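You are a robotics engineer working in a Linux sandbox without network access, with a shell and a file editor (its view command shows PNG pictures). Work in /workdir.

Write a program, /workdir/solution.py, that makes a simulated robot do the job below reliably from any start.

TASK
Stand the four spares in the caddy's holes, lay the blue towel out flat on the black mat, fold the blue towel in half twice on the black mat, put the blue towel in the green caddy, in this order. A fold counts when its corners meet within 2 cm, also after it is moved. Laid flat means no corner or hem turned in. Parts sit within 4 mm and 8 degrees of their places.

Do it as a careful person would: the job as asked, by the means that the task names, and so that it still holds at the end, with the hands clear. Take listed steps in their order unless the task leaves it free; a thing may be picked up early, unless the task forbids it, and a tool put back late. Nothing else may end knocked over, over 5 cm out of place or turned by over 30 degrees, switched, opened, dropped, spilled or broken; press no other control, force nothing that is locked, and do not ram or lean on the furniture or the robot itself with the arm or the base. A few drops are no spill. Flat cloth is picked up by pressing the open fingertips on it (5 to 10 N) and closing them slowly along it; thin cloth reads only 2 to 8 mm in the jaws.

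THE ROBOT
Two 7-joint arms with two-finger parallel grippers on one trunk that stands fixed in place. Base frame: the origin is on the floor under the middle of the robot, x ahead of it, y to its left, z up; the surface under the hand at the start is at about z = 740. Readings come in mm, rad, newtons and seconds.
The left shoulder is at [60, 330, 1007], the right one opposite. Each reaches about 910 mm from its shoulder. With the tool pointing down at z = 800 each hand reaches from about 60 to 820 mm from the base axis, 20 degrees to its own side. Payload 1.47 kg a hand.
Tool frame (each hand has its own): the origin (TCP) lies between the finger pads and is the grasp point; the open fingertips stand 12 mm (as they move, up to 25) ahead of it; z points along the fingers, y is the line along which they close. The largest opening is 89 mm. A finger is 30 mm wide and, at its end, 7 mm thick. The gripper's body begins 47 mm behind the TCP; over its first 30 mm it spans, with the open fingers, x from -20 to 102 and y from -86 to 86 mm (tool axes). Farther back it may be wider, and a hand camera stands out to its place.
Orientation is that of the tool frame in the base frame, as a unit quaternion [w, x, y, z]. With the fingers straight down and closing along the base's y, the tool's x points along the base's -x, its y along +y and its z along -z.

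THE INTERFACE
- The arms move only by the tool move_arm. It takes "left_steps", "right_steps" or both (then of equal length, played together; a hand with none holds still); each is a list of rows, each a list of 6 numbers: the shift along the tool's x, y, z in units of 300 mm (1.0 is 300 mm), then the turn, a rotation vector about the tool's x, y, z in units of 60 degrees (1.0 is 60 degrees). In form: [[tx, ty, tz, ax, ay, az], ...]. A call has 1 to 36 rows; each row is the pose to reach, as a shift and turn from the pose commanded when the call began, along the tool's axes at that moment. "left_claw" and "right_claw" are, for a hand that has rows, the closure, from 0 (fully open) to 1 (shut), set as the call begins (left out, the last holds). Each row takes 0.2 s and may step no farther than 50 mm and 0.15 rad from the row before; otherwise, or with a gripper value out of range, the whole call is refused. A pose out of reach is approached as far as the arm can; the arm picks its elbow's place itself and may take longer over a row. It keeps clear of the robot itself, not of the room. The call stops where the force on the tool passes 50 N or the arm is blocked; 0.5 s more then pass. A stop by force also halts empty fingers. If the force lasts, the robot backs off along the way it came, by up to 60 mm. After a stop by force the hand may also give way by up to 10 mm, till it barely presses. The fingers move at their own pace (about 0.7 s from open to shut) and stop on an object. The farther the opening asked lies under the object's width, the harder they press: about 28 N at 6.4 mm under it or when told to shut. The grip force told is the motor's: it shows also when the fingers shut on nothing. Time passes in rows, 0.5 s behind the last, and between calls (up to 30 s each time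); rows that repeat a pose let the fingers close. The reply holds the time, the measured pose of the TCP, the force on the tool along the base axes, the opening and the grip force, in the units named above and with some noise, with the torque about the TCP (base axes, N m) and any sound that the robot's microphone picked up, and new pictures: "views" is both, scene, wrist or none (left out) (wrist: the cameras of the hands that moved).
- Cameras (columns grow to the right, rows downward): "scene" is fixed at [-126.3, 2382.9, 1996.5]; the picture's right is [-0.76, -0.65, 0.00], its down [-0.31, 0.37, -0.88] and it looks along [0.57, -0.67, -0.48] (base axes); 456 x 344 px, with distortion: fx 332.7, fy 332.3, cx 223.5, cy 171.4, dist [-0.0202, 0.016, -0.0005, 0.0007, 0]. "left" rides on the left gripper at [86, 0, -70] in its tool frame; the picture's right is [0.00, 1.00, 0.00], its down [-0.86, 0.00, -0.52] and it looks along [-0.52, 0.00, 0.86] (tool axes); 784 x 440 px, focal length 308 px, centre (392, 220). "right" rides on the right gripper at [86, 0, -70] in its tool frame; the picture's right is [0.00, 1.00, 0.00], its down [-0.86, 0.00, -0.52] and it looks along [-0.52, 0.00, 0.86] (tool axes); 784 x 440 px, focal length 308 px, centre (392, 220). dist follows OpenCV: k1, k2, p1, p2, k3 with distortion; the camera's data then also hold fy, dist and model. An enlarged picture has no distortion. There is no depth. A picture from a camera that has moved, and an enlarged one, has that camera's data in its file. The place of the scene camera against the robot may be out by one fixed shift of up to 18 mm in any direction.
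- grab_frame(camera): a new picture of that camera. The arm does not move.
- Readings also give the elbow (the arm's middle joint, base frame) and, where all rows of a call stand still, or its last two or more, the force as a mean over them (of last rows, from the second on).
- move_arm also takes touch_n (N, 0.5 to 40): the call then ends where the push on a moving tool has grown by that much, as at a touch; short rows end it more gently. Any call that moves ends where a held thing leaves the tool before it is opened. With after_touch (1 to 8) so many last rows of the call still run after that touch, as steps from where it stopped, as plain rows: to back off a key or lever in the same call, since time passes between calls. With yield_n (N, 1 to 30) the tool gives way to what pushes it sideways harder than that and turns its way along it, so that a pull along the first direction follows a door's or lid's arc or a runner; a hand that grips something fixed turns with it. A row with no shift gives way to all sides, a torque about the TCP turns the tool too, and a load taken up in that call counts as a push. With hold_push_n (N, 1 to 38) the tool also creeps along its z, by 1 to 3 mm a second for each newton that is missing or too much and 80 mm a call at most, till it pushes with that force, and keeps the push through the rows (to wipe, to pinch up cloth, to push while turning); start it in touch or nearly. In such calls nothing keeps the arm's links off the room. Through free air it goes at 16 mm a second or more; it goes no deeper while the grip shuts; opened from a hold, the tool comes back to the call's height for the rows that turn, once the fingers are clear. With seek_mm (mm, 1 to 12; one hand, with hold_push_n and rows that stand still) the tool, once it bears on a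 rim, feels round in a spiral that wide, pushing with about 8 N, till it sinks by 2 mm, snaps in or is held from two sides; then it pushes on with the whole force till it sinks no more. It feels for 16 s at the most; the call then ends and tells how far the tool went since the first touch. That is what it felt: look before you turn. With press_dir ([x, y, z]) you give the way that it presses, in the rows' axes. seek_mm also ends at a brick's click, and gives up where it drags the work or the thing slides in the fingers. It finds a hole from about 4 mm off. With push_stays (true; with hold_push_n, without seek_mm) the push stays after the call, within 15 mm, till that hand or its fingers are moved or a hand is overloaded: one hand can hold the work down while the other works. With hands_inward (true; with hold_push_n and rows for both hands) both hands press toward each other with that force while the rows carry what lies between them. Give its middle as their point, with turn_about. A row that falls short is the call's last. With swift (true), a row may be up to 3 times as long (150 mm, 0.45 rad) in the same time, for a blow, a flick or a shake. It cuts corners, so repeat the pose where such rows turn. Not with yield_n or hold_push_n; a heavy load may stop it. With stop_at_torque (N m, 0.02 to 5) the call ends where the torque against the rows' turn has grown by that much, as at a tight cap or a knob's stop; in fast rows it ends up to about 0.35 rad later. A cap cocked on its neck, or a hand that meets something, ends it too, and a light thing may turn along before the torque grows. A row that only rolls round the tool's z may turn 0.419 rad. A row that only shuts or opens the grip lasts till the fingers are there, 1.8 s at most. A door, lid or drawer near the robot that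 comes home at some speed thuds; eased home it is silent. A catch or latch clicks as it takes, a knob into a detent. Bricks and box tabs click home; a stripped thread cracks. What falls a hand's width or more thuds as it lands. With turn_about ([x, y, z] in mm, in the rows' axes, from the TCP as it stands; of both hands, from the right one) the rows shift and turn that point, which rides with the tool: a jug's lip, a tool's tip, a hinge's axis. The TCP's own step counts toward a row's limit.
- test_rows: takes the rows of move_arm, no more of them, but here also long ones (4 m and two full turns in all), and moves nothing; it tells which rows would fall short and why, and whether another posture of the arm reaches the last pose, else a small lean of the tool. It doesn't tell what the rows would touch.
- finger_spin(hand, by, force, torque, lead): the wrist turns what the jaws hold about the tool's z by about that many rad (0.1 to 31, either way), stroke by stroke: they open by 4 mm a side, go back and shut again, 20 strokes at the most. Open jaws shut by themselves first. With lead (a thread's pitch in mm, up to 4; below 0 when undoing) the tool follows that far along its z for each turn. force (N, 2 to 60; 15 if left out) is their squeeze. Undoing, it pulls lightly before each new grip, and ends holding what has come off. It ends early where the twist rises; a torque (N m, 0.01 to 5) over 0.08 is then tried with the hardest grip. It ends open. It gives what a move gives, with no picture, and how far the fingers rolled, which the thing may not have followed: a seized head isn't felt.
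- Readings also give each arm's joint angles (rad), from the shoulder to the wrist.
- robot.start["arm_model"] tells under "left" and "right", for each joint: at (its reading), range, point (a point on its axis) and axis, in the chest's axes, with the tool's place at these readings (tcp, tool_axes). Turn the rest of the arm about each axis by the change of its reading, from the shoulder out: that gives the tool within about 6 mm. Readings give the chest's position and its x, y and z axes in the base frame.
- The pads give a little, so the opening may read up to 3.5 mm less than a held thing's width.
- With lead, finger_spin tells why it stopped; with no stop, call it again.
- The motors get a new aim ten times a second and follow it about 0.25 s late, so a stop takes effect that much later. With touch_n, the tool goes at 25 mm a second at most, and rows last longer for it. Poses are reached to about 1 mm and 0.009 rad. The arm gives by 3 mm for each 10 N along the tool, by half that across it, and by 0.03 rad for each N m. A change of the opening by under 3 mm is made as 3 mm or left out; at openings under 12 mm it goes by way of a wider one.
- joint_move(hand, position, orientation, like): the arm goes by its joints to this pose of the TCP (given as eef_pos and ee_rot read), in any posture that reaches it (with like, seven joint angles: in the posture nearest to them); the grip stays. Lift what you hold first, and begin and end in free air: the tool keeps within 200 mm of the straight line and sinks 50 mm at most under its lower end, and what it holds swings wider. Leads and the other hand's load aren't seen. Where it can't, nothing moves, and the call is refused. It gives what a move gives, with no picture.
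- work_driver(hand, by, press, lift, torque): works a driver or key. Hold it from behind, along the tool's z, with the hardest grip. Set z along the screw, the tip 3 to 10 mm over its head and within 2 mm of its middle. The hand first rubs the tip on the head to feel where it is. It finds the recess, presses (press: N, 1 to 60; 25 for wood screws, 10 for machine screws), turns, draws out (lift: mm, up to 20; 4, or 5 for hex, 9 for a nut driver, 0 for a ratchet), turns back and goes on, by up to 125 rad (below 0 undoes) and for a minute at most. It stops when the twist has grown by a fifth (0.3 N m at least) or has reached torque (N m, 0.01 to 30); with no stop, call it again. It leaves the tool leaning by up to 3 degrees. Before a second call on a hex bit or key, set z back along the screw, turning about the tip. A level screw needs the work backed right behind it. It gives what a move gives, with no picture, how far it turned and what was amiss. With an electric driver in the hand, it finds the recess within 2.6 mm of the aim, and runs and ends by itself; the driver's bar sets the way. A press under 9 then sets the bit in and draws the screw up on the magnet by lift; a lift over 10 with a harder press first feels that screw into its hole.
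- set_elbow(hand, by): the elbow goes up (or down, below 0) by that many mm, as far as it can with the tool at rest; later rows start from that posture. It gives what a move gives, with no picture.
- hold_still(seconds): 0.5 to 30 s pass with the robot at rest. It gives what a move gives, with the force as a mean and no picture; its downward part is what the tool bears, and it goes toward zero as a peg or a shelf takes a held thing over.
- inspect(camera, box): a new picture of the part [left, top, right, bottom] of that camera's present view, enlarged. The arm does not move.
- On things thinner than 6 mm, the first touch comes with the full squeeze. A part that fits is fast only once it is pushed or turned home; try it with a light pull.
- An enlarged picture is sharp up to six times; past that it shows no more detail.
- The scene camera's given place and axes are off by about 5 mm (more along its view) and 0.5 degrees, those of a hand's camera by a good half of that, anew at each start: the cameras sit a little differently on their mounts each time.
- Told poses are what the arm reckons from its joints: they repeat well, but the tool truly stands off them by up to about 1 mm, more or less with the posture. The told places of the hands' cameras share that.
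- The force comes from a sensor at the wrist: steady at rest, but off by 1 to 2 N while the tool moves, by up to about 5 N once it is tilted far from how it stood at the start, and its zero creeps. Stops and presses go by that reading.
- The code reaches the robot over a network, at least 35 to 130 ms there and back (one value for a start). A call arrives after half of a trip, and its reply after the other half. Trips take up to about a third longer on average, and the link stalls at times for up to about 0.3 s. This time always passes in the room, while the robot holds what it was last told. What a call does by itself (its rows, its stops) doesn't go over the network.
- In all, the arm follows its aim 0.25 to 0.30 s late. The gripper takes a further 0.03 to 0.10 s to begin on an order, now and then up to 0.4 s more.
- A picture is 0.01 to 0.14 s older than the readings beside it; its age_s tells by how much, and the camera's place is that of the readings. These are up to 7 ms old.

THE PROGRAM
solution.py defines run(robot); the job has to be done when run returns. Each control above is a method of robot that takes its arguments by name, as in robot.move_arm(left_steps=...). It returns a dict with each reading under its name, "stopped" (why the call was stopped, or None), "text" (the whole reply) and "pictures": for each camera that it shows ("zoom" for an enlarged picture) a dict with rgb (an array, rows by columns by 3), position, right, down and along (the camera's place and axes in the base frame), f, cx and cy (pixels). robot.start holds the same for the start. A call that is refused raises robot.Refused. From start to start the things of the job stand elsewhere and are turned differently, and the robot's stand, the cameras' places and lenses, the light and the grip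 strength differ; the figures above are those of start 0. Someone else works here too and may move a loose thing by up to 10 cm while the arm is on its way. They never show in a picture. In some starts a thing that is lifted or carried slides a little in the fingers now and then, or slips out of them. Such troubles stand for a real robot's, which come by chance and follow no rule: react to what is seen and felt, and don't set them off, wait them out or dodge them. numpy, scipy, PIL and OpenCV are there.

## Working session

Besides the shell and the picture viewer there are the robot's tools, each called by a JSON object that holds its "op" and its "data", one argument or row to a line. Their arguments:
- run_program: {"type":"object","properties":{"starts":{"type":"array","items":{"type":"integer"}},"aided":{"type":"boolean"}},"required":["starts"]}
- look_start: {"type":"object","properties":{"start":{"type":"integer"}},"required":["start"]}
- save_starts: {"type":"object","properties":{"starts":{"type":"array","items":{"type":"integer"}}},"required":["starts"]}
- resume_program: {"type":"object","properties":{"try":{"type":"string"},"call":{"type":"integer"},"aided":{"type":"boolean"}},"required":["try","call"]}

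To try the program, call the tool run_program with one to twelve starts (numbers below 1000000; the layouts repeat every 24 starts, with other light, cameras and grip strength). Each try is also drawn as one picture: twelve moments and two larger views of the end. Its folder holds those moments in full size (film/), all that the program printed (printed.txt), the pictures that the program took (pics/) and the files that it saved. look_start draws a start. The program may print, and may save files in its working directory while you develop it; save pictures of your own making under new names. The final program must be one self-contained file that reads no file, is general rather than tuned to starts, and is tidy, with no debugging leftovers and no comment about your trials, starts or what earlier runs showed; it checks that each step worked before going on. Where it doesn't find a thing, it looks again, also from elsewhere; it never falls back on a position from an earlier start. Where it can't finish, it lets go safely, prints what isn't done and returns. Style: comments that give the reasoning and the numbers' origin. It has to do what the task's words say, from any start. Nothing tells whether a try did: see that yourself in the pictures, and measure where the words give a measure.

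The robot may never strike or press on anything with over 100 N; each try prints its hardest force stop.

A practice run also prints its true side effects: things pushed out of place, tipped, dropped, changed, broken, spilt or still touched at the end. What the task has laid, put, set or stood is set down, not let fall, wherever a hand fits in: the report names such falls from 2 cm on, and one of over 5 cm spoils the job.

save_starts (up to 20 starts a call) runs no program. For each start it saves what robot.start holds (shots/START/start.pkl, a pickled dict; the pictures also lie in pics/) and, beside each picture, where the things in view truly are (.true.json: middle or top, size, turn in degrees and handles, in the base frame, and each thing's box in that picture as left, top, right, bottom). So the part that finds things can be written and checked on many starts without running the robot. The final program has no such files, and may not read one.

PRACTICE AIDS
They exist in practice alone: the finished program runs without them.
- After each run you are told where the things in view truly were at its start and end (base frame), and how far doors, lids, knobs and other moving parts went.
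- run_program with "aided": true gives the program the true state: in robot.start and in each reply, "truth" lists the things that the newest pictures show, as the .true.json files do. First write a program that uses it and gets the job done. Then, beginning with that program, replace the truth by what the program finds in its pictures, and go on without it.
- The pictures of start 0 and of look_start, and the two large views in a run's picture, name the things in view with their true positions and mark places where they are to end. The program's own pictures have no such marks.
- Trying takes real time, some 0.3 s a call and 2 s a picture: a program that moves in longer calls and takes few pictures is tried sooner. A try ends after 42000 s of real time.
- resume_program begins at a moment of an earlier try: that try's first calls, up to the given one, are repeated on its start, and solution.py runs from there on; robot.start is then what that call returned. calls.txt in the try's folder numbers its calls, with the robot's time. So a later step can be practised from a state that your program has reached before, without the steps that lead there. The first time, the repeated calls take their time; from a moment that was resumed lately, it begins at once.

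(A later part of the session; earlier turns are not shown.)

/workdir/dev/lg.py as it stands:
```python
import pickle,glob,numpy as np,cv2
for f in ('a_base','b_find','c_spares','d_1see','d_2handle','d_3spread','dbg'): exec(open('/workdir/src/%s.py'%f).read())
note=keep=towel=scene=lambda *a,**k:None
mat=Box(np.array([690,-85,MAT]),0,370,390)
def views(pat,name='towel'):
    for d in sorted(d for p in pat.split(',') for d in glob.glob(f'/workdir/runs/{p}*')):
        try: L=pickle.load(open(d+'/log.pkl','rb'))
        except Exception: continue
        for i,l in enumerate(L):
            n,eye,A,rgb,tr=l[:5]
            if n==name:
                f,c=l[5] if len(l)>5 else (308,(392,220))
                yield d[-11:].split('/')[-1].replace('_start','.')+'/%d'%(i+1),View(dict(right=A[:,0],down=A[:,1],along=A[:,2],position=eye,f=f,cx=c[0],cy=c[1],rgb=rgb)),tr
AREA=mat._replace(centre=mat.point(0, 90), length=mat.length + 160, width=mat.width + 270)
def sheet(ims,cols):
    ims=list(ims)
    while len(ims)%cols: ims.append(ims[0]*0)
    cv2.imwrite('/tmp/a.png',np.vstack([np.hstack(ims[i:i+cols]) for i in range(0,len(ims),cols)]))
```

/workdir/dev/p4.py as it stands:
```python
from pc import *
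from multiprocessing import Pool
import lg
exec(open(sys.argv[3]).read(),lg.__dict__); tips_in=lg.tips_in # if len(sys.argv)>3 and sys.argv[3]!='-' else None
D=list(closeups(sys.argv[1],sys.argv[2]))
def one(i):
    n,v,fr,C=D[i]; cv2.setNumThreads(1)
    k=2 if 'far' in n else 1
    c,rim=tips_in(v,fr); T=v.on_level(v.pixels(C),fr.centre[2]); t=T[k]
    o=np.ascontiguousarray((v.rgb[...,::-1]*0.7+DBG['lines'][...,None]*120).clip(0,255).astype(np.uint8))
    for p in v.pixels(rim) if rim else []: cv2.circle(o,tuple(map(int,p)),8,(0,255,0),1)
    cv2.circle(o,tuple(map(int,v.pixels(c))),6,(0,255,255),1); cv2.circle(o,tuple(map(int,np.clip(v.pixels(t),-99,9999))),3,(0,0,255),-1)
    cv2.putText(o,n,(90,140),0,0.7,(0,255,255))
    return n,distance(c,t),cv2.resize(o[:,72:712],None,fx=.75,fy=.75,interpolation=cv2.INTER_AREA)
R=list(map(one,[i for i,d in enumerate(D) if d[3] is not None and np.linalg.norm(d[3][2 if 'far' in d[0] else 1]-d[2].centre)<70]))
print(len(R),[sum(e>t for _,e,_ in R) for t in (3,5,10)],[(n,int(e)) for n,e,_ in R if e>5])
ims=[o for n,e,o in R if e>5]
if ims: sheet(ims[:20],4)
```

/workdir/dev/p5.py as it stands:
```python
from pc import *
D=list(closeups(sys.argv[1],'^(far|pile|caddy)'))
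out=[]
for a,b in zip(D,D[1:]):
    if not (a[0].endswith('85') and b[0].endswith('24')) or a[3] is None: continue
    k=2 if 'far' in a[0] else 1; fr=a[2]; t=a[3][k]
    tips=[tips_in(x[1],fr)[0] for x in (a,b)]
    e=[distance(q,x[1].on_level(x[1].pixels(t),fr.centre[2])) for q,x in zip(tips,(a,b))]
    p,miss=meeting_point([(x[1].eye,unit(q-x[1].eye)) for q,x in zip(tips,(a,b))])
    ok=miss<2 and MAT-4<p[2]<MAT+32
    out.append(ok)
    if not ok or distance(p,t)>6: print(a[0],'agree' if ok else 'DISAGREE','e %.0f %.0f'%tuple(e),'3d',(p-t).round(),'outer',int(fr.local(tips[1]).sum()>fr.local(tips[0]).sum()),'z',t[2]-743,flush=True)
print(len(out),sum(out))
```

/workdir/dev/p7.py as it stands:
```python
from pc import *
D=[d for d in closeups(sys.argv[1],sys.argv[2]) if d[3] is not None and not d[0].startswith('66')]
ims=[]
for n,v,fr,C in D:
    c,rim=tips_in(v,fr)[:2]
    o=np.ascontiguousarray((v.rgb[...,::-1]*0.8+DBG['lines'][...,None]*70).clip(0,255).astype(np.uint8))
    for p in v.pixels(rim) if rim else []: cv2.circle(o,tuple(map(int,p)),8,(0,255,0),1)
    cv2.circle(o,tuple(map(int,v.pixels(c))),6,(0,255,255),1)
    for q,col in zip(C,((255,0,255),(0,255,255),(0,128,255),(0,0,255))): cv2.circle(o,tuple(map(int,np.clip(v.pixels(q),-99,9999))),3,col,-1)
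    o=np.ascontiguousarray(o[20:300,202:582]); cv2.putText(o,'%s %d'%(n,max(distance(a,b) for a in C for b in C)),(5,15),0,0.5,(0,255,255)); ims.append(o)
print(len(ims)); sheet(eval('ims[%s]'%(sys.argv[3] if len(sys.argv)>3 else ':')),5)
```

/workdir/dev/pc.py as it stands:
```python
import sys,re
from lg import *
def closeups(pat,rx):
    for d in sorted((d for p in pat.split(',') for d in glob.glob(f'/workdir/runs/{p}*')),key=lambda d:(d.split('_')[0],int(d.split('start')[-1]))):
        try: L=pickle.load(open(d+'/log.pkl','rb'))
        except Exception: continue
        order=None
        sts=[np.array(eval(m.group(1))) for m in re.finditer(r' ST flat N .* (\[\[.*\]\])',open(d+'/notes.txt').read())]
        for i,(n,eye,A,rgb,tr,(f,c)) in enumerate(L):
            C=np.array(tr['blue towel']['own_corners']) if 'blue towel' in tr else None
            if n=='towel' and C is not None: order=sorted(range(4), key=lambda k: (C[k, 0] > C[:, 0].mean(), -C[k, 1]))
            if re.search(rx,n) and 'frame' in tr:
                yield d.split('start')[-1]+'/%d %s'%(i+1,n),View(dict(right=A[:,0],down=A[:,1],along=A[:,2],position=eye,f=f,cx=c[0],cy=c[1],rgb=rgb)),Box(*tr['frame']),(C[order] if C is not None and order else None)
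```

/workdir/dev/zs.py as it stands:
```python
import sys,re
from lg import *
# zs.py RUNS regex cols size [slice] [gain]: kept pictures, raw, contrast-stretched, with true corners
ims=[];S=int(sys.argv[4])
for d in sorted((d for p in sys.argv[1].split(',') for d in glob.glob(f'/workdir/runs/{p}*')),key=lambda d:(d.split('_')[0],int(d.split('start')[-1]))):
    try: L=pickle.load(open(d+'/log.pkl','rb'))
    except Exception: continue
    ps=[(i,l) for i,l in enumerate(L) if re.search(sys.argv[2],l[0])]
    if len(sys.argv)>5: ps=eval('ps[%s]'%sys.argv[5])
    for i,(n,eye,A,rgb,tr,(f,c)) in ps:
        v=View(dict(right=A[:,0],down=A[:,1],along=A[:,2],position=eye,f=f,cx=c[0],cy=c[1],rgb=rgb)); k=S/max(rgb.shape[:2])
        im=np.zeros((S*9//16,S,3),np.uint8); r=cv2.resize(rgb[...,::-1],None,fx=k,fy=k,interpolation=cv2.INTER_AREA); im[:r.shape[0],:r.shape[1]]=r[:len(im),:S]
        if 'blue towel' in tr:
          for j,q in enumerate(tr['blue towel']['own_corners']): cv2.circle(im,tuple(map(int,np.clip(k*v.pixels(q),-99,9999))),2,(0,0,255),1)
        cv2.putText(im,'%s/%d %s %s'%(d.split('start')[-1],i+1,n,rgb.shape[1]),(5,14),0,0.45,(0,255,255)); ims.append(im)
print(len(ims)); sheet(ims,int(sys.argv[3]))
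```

View /tmp/a.png

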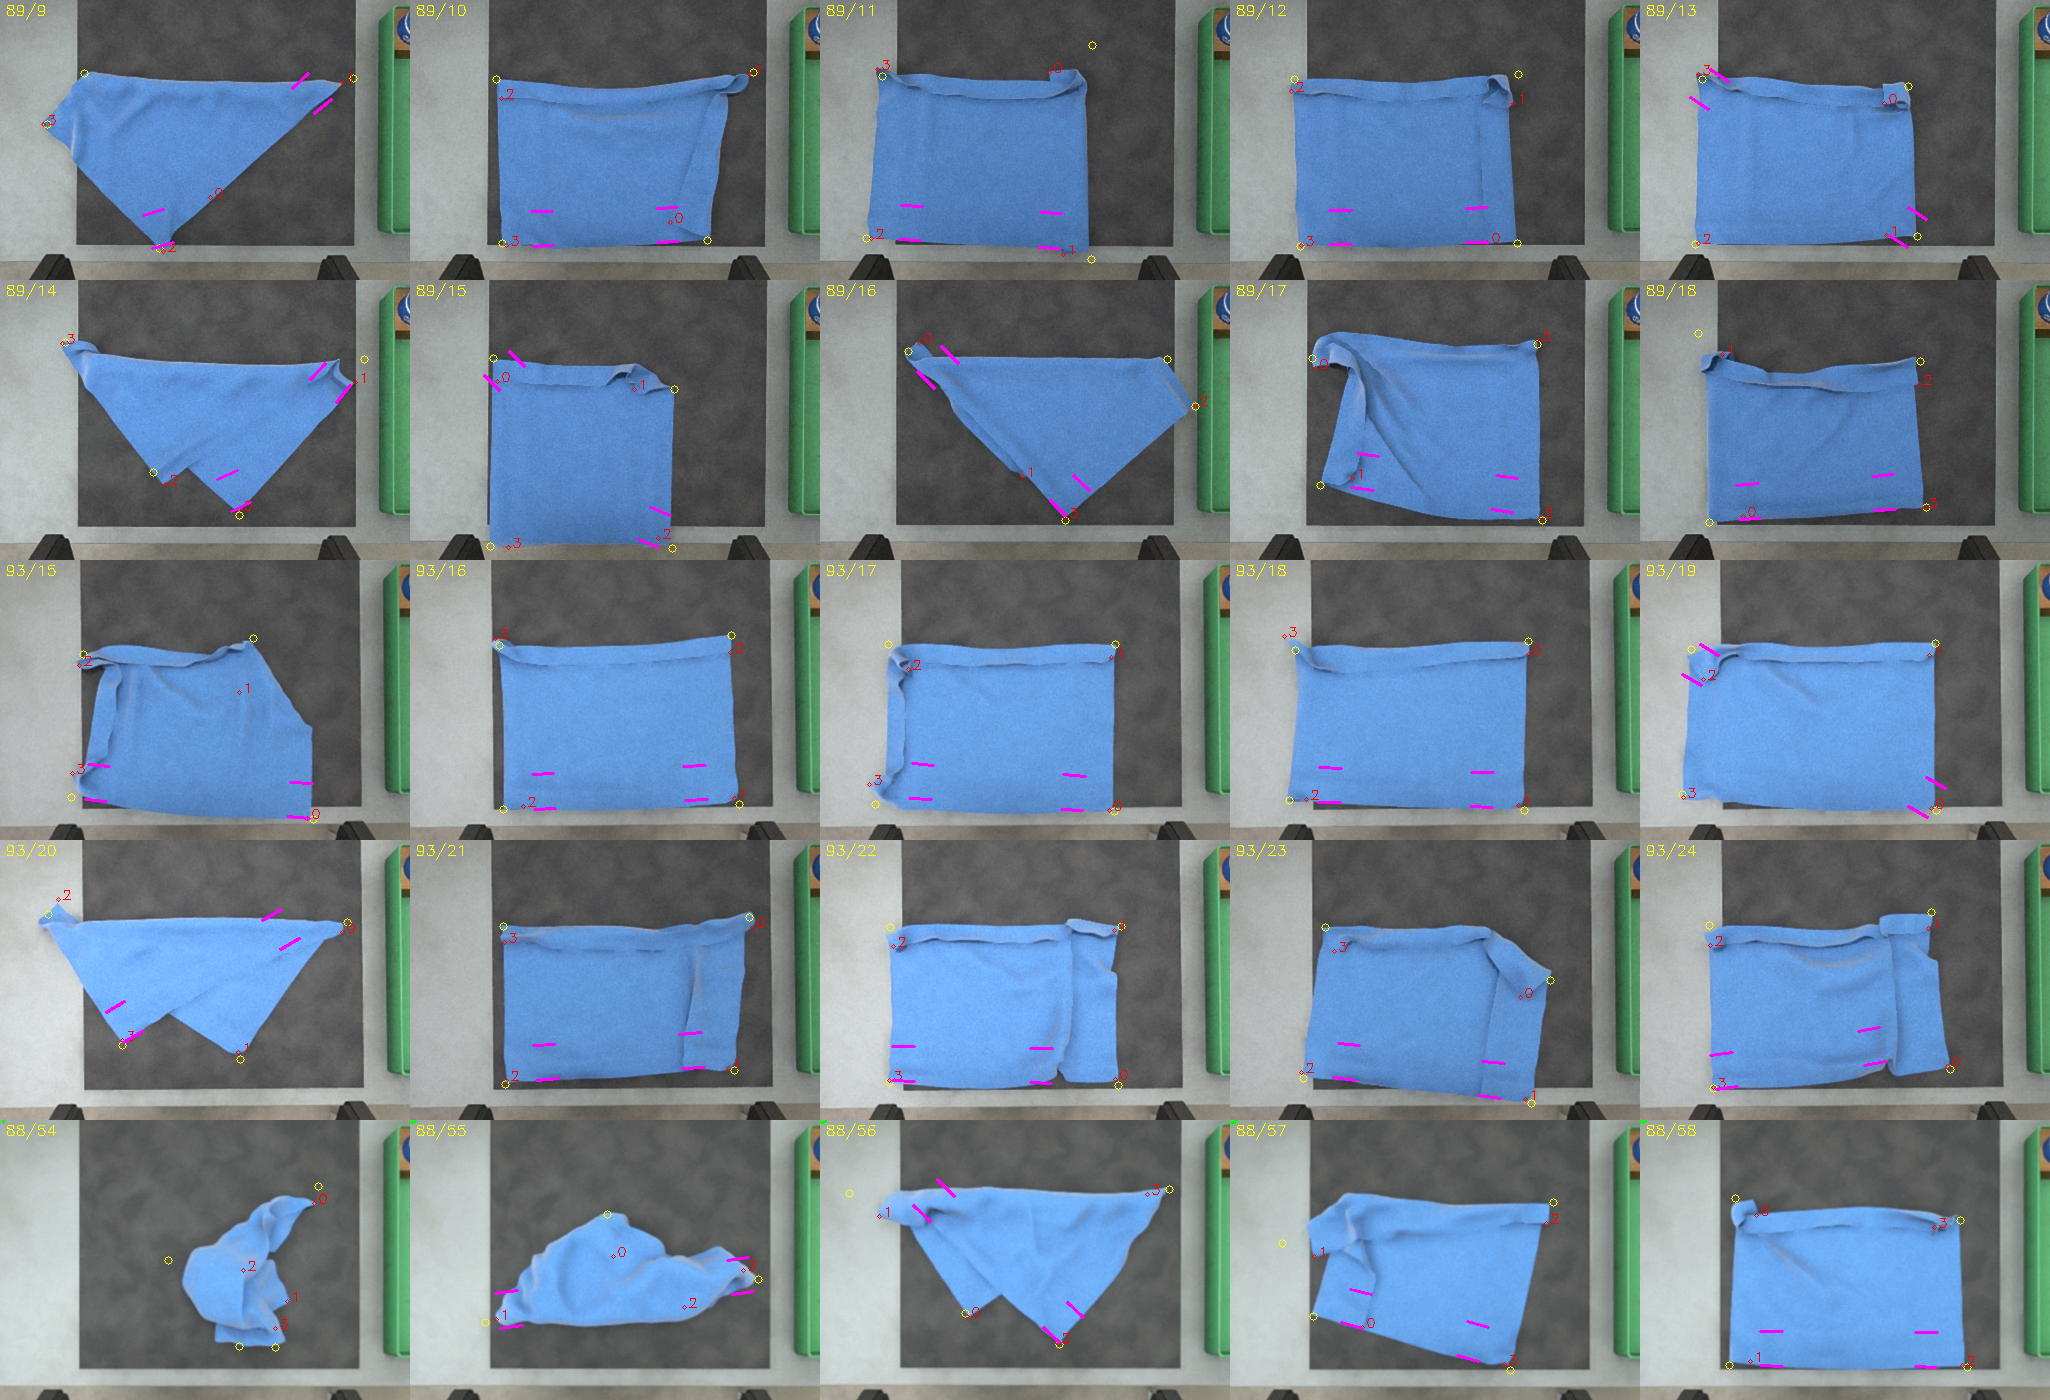

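```bash
cd /workdir/dev; python3 s2.py 123_ 1;  python3 s2.py 123_ 2 | sed -e 's/| turned[^|]*//g; s/| on rim[^|]*//g; s/| laid[^#]*//g'; python3 p7.py 123_start84,123_start88,123_start92,123_start90 '^(pile|caddy) 85'
```

```text
84 #358 B(0,14,2) F(0,-27,4) | N(7,-41,34) B2(-26,10,-24) h(-24,15) | >(-2,37) | F(-1,3,4)e(0,0,7) | N(6,-10,33) B2(-26,14,-24) h(12,15) | #701 B(20,0,2) F(-25,-38,3)e(-1,3,6) | N(-9,-28,10) B2(-12,12,-4) h(-16,12) | >(-1,27) | F(-24,-21,4)e(-4,6,5) | >(29,16) | F(-4,-5,2)e(-2,2,5) | N(22,30,15) B2(-12,12,-4) h(12,30) | >(0,14) | F(-4,-3,1)e(-2,6,8) | N(23,43,15) B2(-12,12,-4) h(16,31) | >(0,12) | F(-4,-3,1)e(-3,10,8) | >(4,-10) | F(2,-2,1)e(0,3,9) | >(-7,-2) | F(3,0,1)e(-2,2,10) | !!the halves would not match
85 #275 B(2,6,2) F(4,-24,7) | N(2,-20,13) B2(-24,-2,-22) h(-22,3) | >(-6,24) | F(-1,1,8)e(1,1,6) | N(2,0,8) B2(-22,0,-24) h(2,3) | #486 B(0,0,2) F(0,-21,5)e(1,2,5) | N(6,-21,7) B2(-28,0,-16) h(-23,4) | >(-2,26) | F(3,-15,8)e(-16,11,4) | >(16,4) | F(12,-5,1) | >(-17,3) | F(-1,1,2) | N(16,10,11) B2(-28,0,-16) h(6,6)
86 #395 B(14,10,2) F(-9,-30,10) | IRON | F(-8,-28,9)e(2,1,4) | N(-2,-28,-5) B2(-20,12,-6) h(-13,14) | >(-1,26) | F(-9,-13,8) | >(10,16) | F(-1,1,10) | N(-2,1,8) B2(-16,14,-12) h(16,16)
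88 #388 B(14,0,2) F(-6,-25,6) | N(-3,-27,-2) B2(-18,8,-8) h(-20,9) | >(-1,27) | F(-6,-19,4)e(-12,6,6) | >(19,14) | F(9,-12,3) | >(-10,12) | F(4,-2,6) | N(13,8,11) B2(-18,10,-8) h(15,15) | #993 B(0,6,2) F(0,-28,8) | N(-4,-19,1) B2(-18,-4,-22) h(-24,0) | >(-1,23) | F(-3,-12,10) | >(4,14) | F(-1,-1,8) | N(-5,0,3) B2(-16,-2,-24) h(-3,1)
90 #263 B(8,8,2) F(-2,-29,2)e(3,2,6) | N(18,-31,22) B2(-28,10,-8) h(-22,11) | >(-1,32) | F(1,-6,2) | >(-1,8) | F(-1,0,2) | N(14,-1,22) B2(-26,10,-10) h(10,11) | #749 B(10,10,2) F(-8,-34,12)e(-6,1,-10) | IRON | F(-4,-31,8) | N(-6,-27,5) B2(-16,6,-14) h(-19,7) | >(-1,25) | F(-3,-17,8) | >(5,18) | F(0,-1,10) | N(-9,1,13) B2(-10,8,-18) h(9,9)
91 #285 B(10,4,8) F(2,-24,1) | IRON | F(1,-25,1) | N(4,-31,7) B2(-22,12,-10) h(-19,13) | >(-4,31) | F(-1,3,3)e(0,2,4) | >(1,-8) | F(-2,3,4) | N(-2,-2,7) B2(-20,12,-14) h(12,14) | #519 B(4,10,6) F(2,-28,5) | N(0,-29,4) B2(-26,8,-16) h(-18,12) | >(-4,29) | F(-1,-1,3) | N(-4,-5,4) B2(-22,10,-18) h(10,13)
92 #313 B(6,6,8) F(2,-28,1) | N(4,-24,5) B2(-26,0,-12) h(-24,3) | >(-5,26) | F(-1,-6,4)e(1,-1,4) | N(-1,-1,6) B2(-22,0,-18) h(0,4) | #670 B(0,4,4) F(4,-27,8) | IRON | F(7,-26,7) | N(0,-31,5) B2(-18,4,-22) h(-25,4) | >(-8,28) | F(-1,2,9) | N(-1,-8,-2) B2(-14,6,-24) h(0,4)
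94 #274 B(10,4,8) F(-11,-22,3) | IRON | F(-10,-22,5) | N(-3,-28,-2) B2(-20,8,-12) h(-17,9) | >(-1,25) | F(-10,-8,9) | >(14,6) | F(0,-2,7) | N(-2,-2,9) B2(-16,10,-16) h(8,10) | #543 B(4,-18,2) F(1,0,5) | IRON | F(2,1,8) | N(-17,-14,4) B2(0,-6,-6) h(-22,-7) | >(-4,14) | F(0,12,8) | N(-13,-11,0) B2(0,-6,-4) h(-9,-6)
95 #340 B(12,10,2) F(-11,-29,4) | N(-5,-28,-4) B2(-18,10,-12) h(-17,11) | >(-1,27) | F(-8,-11,4) | >(10,12) | F(-2,1,5)e(0,0,5) | N(-8,2,7) B2(-10,12,-18) h(12,12) | #573 B(-2,12,2) F(1,-27,2)e(1,2,6) | N(-5,-21,7) B2(-18,-2,-30) h(-22,3) | >(-3,24) | F(-2,-7,2) | >(2,9) | F(-1,0,2) | N(-5,0,7) B2(-16,-2,-32) h(1,4)
84 pile(1,1,2)(-4,-17,15)(-2,3,27)e(-4,3,1) | IRON | pile(1,1,1)(0,-16,15)(0,10,11) | >(8,-18) | pile(8,-9,0)(6,-34,14)(9,-5,1) | scraped 15 6.4(7,-6,0)(3,-29,15)(8,0,6) #444 B(572,-342,746) | caddy(-2,0,6)(21,-6,16)(-9,-2,20)e(-3,-2,4) | >(9,4) | caddy(-1,1,3)(31,-4,14)(-5,2,10) | !!the corners lie 50 mm apart
85 pile(-3,0,4)(10,-5,8)(8,-6,10) | scraped 15 6.0(-3,0,2)(11,-5,5)(8,-6,7) #341 B(572,-350,746) | caddy(1,-2,5)(5,7,8)(-2,-1,10) | >(8,8) | caddy(1,-1,4)(5,8,6)(2,3,8)e(-1,0,4) | !!the corners lie 50 mm apart | pile(-2,2,1)(-9,3,16)(0,-5,21) | IRON | pile(-2,2,0)(-5,4,8)(5,1,10) | >(-4,-10) | pile(-2,2,1)(-6,2,11)(3,-4,13) | scraped 15 4.3(-2,2,1)(-6,3,11)(3,-3,13) #592 B(576,-350,746) | caddy(-2,-1,0)(-5,0,9)(-5,4,12)
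86 pile(-2,0,5)(4,-3,7)(0,-4,14) | IRON | pile(-2,-1,2)(4,-2,2)(3,-2,10)e(-2,3,3) | >(7,-8) | pile(-1,-1,4)(8,-6,1)(7,-7,9) | scraped 15 6.4(-1,-1,4)(6,-5,3)(5,-6,10) #501 B(566,-352,746) | caddy(-1,-2,3)(0,3,3)(2,6,11) | !!the corners lie 50 mm apart | !!a move was stopped (stopped in row 1 (r | !!2 a move was stopped (stopped in row 2 ( | !!2 a move was stopped (stopped in row 3 (
88 pile(6,-7,5)(11,-1,7)(12,-10,11) | scraped 15 4.5(6,-7,5)(11,-2,7)(12,-11,11) #474 B(564,-354,746) | caddy(3,0,4)(-2,1,6)(3,0,10) | !!the corners lie 50 mm apart | !!a move was stopped (stopped in row 8 (l | pile(-5,0,4)(14,-1,12)(2,-4,12)e(-3,-3,-6) | scraped 15 2.4(-5,0,3)(15,0,11)(2,-2,11) #1069 B(576,-348,746) | caddy(-4,-7,1)(-7,19,3)(-15,-10,10)e(0,-3,-4) | >(5,21) | caddy(-1,3,3)(0,32,4)(-9,10,13)e(3,-4,-8)
90 pile(2,-3,1)(-7,-4,13)(3,-4,18) | IRON | pile(2,-3,1)(0,-1,7)(5,3,9) | >(4,-11) | pile(4,-5,2)(1,-3,7)(8,-2,9) | scraped 15 4.5(4,-6,2)(1,-3,7)(7,-1,9) #359 B(574,-348,746) | caddy(1,0,2)(-5,-3,7)(-8,2,9) | !!the corners lie 50 mm apart | pile(19,-3,6)(31,-6,1)(10,-13,21)e(-1,6,-5) | IRON | pile(20,-2,5)(32,-7,0)(21,-8,14) | >(-17,0) | pile(13,-1,6)(24,-4,1)(12,-7,13) | scraped 15 6.0(13,0,7)(19,-4,4)(6,-6,13) #855 B(564,-362,746) | caddy(-1,9,7)(1,10,8)(3,-1,15)e(-3,-3,-1) | >(0,11) | caddy(-1,9,6)(2,12,6)(4,8,17)e(-4,-3,0)
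91 pile(-2,3,2)(1,-3,7)(-1,-1,8) | >(11,-5) | pile(0,2,2)(10,-7,5)(8,-5,7) | scraped 15 5.6(0,2,2)(10,-7,5)(8,-4,7) #381 B(572,-354,748) | caddy(-2,-2,1)(6,9,6)(1,7,7) | !!the corners lie 50 mm apart | pile(-2,0,1)(11,-6,2)(7,-4,6) | scraped 15 5.6(-2,0,1)(10,-5,3)(6,-4,6) #585 B(570,-352,748) | caddy(1,-2,1)(6,9,4)(1,5,7)
92 pile(0,-6,1)(7,-7,2)(6,-6,9)e(1,0,4) | IRON | pile(-1,-6,2)(6,-7,1)(7,-4,4) | scraped 15 4.3(-1,-6,2)(6,-6,1)(7,-3,4) #389 B(568,-352,746) | caddy(5,-2,1)(4,4,1)(-5,0,5) | !!the corners lie 50 mm apart | !!the right hand has no cloth in it | pile(-11,9,7)(11,-10,11)(-3,0,11)e(-4,-4,-4) | scraped 15 6.0(-11,9,8)(8,-9,11)(-9,1,11) #746 B(574,-348,746) | caddy(-14,-9,7)(3,-2,22)(-13,-19,12) | >(9,14) | caddy(-9,-4,5)(9,6,18)(-4,-7,14)
94 pile(0,-3,8)(3,-3,10)(3,-3,13)e(0,2,5) | IRON | pile(2,-3,2)(6,-2,3)(8,0,4) | >(0,-11) | pile(1,-4,1)(5,-3,3)(6,-1,4) | scraped 15 6.1(1,-4,1)(5,-3,2)(6,-1,4) #380 B(570,-352,746) | caddy(2,-1,5)(-1,2,7)(-2,2,8) | !!the corners lie 50 mm apart | pile(3,9,3)(10,10,11)(13,31,8)e(8,-22,-2) | >(-8,-12) | pile(0,5,3)(6,4,12)(9,25,12)e(9,-20,-6) | scraped 15 0.0(1,7,4)(6,6,12)(9,28,12) | scraped 19 1.7(1,8,3)(8,7,11)(10,30,11) | scraped 23 4.1(1,8,3)(9,8,11)(11,31,11) #676 B(582,-368,746) | caddy(-9,0,3)(-10,8,8)(-42,0,0)e(7,6,6) | >(20,9) | caddy(3,8,2)(3,18,8)(-29,16,0)
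95 pile(0,0,2)(10,2,2)(0,1,14) | IRON | pile(-1,-1,2)(10,2,2)(2,5,8) | >(1,-11) | pile(-1,-4,2)(11,-2,2)(3,1,9) | scraped 15 6.3(0,-4,2)(11,-2,2)(3,1,8) #436 B(572,-352,746) | caddy(1,-1,3)(-1,4,5)(-3,-3,11) | !!the corners lie 50 mm apart | pile(-1,-2,4)(6,2,6)(-3,-2,15) | >(9,-6) | pile(0,-2,2)(9,-1,4)(3,-6,14) | IRON | pile(-1,-2,2)(9,0,3)(3,-4,13) | scraped 15 6.1(0,-2,2)(8,0,3)(2,-3,13) #669 B(570,-354,746) | caddy(1,-1,2)(-3,1,5)(0,0,15)
25
```

View /tmp/a.png

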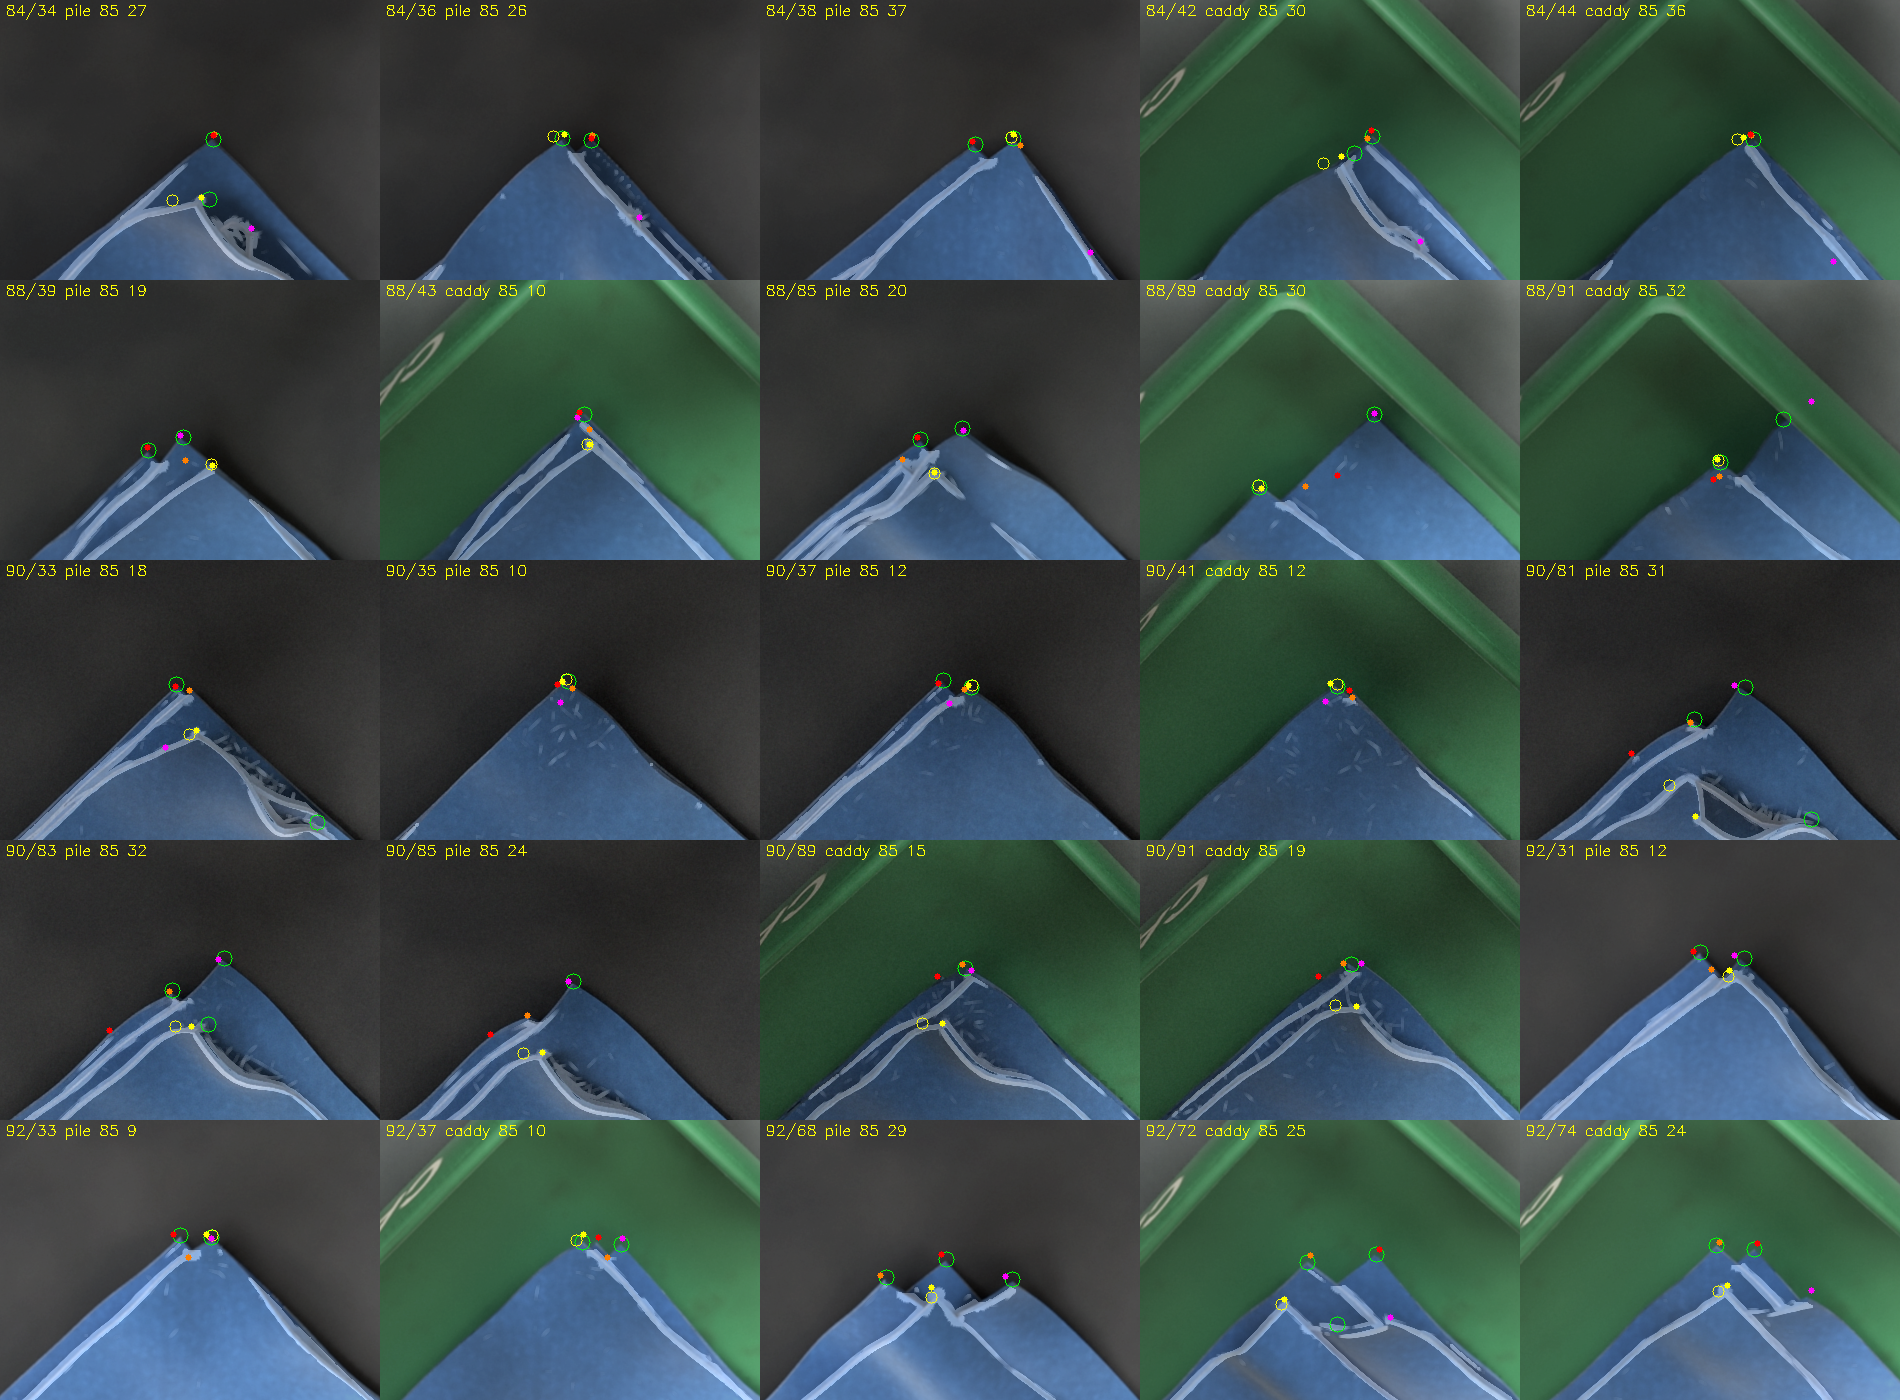

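```bash
cd /workdir/dev; sed -i 's/c,rim=tips_in(v,fr);/c,rim,_=tips_in(v,fr);/' p4.py; python3 p5.py 123_; python3 p4.py 123_ '^(far|pile|caddy)' nil.py; cp /tmp/a.png /tmp/b.png; python3 zs.py 123_ 'not seated' 3 640
```

```text
84/28 far 85 agree e 4 1 3d [0. 0. 8.] outer 1 z 5.0
84/61 far 85 agree e 4 3 3d [-1.  4.  7.] outer 1 z 4.0
84/65 far 85 agree e 8 7 3d [-4.  6.  6.] outer 1 z 5.0
84/71 far 85 agree e 4 6 3d [-1.  6.  8.] outer 1 z 2.0
84/75 far 85 agree e 8 10 3d [-2. 11.  9.] outer 1 z 2.0
84/77 far 85 agree e 3 2 3d [ 1.  4. 10.] outer 1 z 2.0
84/79 far 85 agree e 5 2 3d [-1.  3. 10.] outer 1 z 2.0
85/24 far 85 agree e 1 1 3d [2. 1. 6.] outer 1 z 9.0
85/46 far 85 agree e 1 1 3d [2. 2. 6.] outer 1 z 6.0
85/50 far 85 agree e 22 20 3d [-16.  12.   5.] outer 1 z 9.0
88/29 far 85 agree e 16 13 3d [-12.   6.   5.] outer 1 z 5.0
88/85 pile 85 DISAGREE e 0 14 3d [14. 10. 27.] outer 1 z 13.0
88/89 caddy 85 DISAGREE e 1 31 3d [-11.  30.  47.] outer 1 z 12.0
88/91 caddy 85 DISAGREE e 0 10 3d [-2.  8. 12.] outer 1 z 15.0
90/21 far 85 agree e 2 3 3d [4. 3. 7.] outer 1 z 3.0
90/67 far 85 DISAGREE e 8 2 3d [-2.  2. -4.] outer 1 z 13.0
90/81 pile 85 agree e 10 8 3d [-0.  7. -4.] outer 1 z 22.0
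92/31 pile 85 agree e 2 2 3d [2. 1. 6.] outer 1 z 11.0
92/68 pile 85 DISAGREE e 3 8 3d [ 5. -1.  9.] outer 1 z 12.0
94/29 pile 85 agree e 2 1 3d [1. 2. 6.] outer 1 z 15.0
94/54 far 85 agree e 2 1 3d [2. 1. 7.] outer 1 z 9.0
94/60 pile 85 DISAGREE e 23 5 3d [12. -3. 28.] outer 1 z 9.0
94/62 pile 85 DISAGREE e 20 10 3d [12. -6. 15.] outer 1 z 13.0
94/68 caddy 85 DISAGREE e 9 1 3d [ 0.  7. 16.] outer 1 z 2.0
95/53 far 85 agree e 2 1 3d [2. 2. 7.] outer 1 z 3.0
114 106
228 [44, 24, 11] [('84/34 pile 85', 7), ('84/65 far 85', 7), ('84/66 far 24', 7), ('84/72 far 24', 6), ('84/75 far 85', 8), ('84/76 far 24', 10), ('85/50 far 85', 22), ('85/51 far 24', 20), ('88/29 far 85', 15), ('88/30 far 24', 12), ('88/86 pile 24', 13), ('88/90 caddy 24', 30), ('88/92 caddy 24', 10), ('90/67 far 85', 7), ('90/81 pile 85', 10), ('90/82 pile 24', 7), ('90/91 caddy 85', 5), ('92/69 pile 24', 7), ('94/60 pile 85', 22), ('94/61 pile 24', 5), ('94/62 pile 85', 20), ('94/63 pile 24', 9), ('94/68 caddy 85', 9), ('95/65 pile 85', 5)]
8
```

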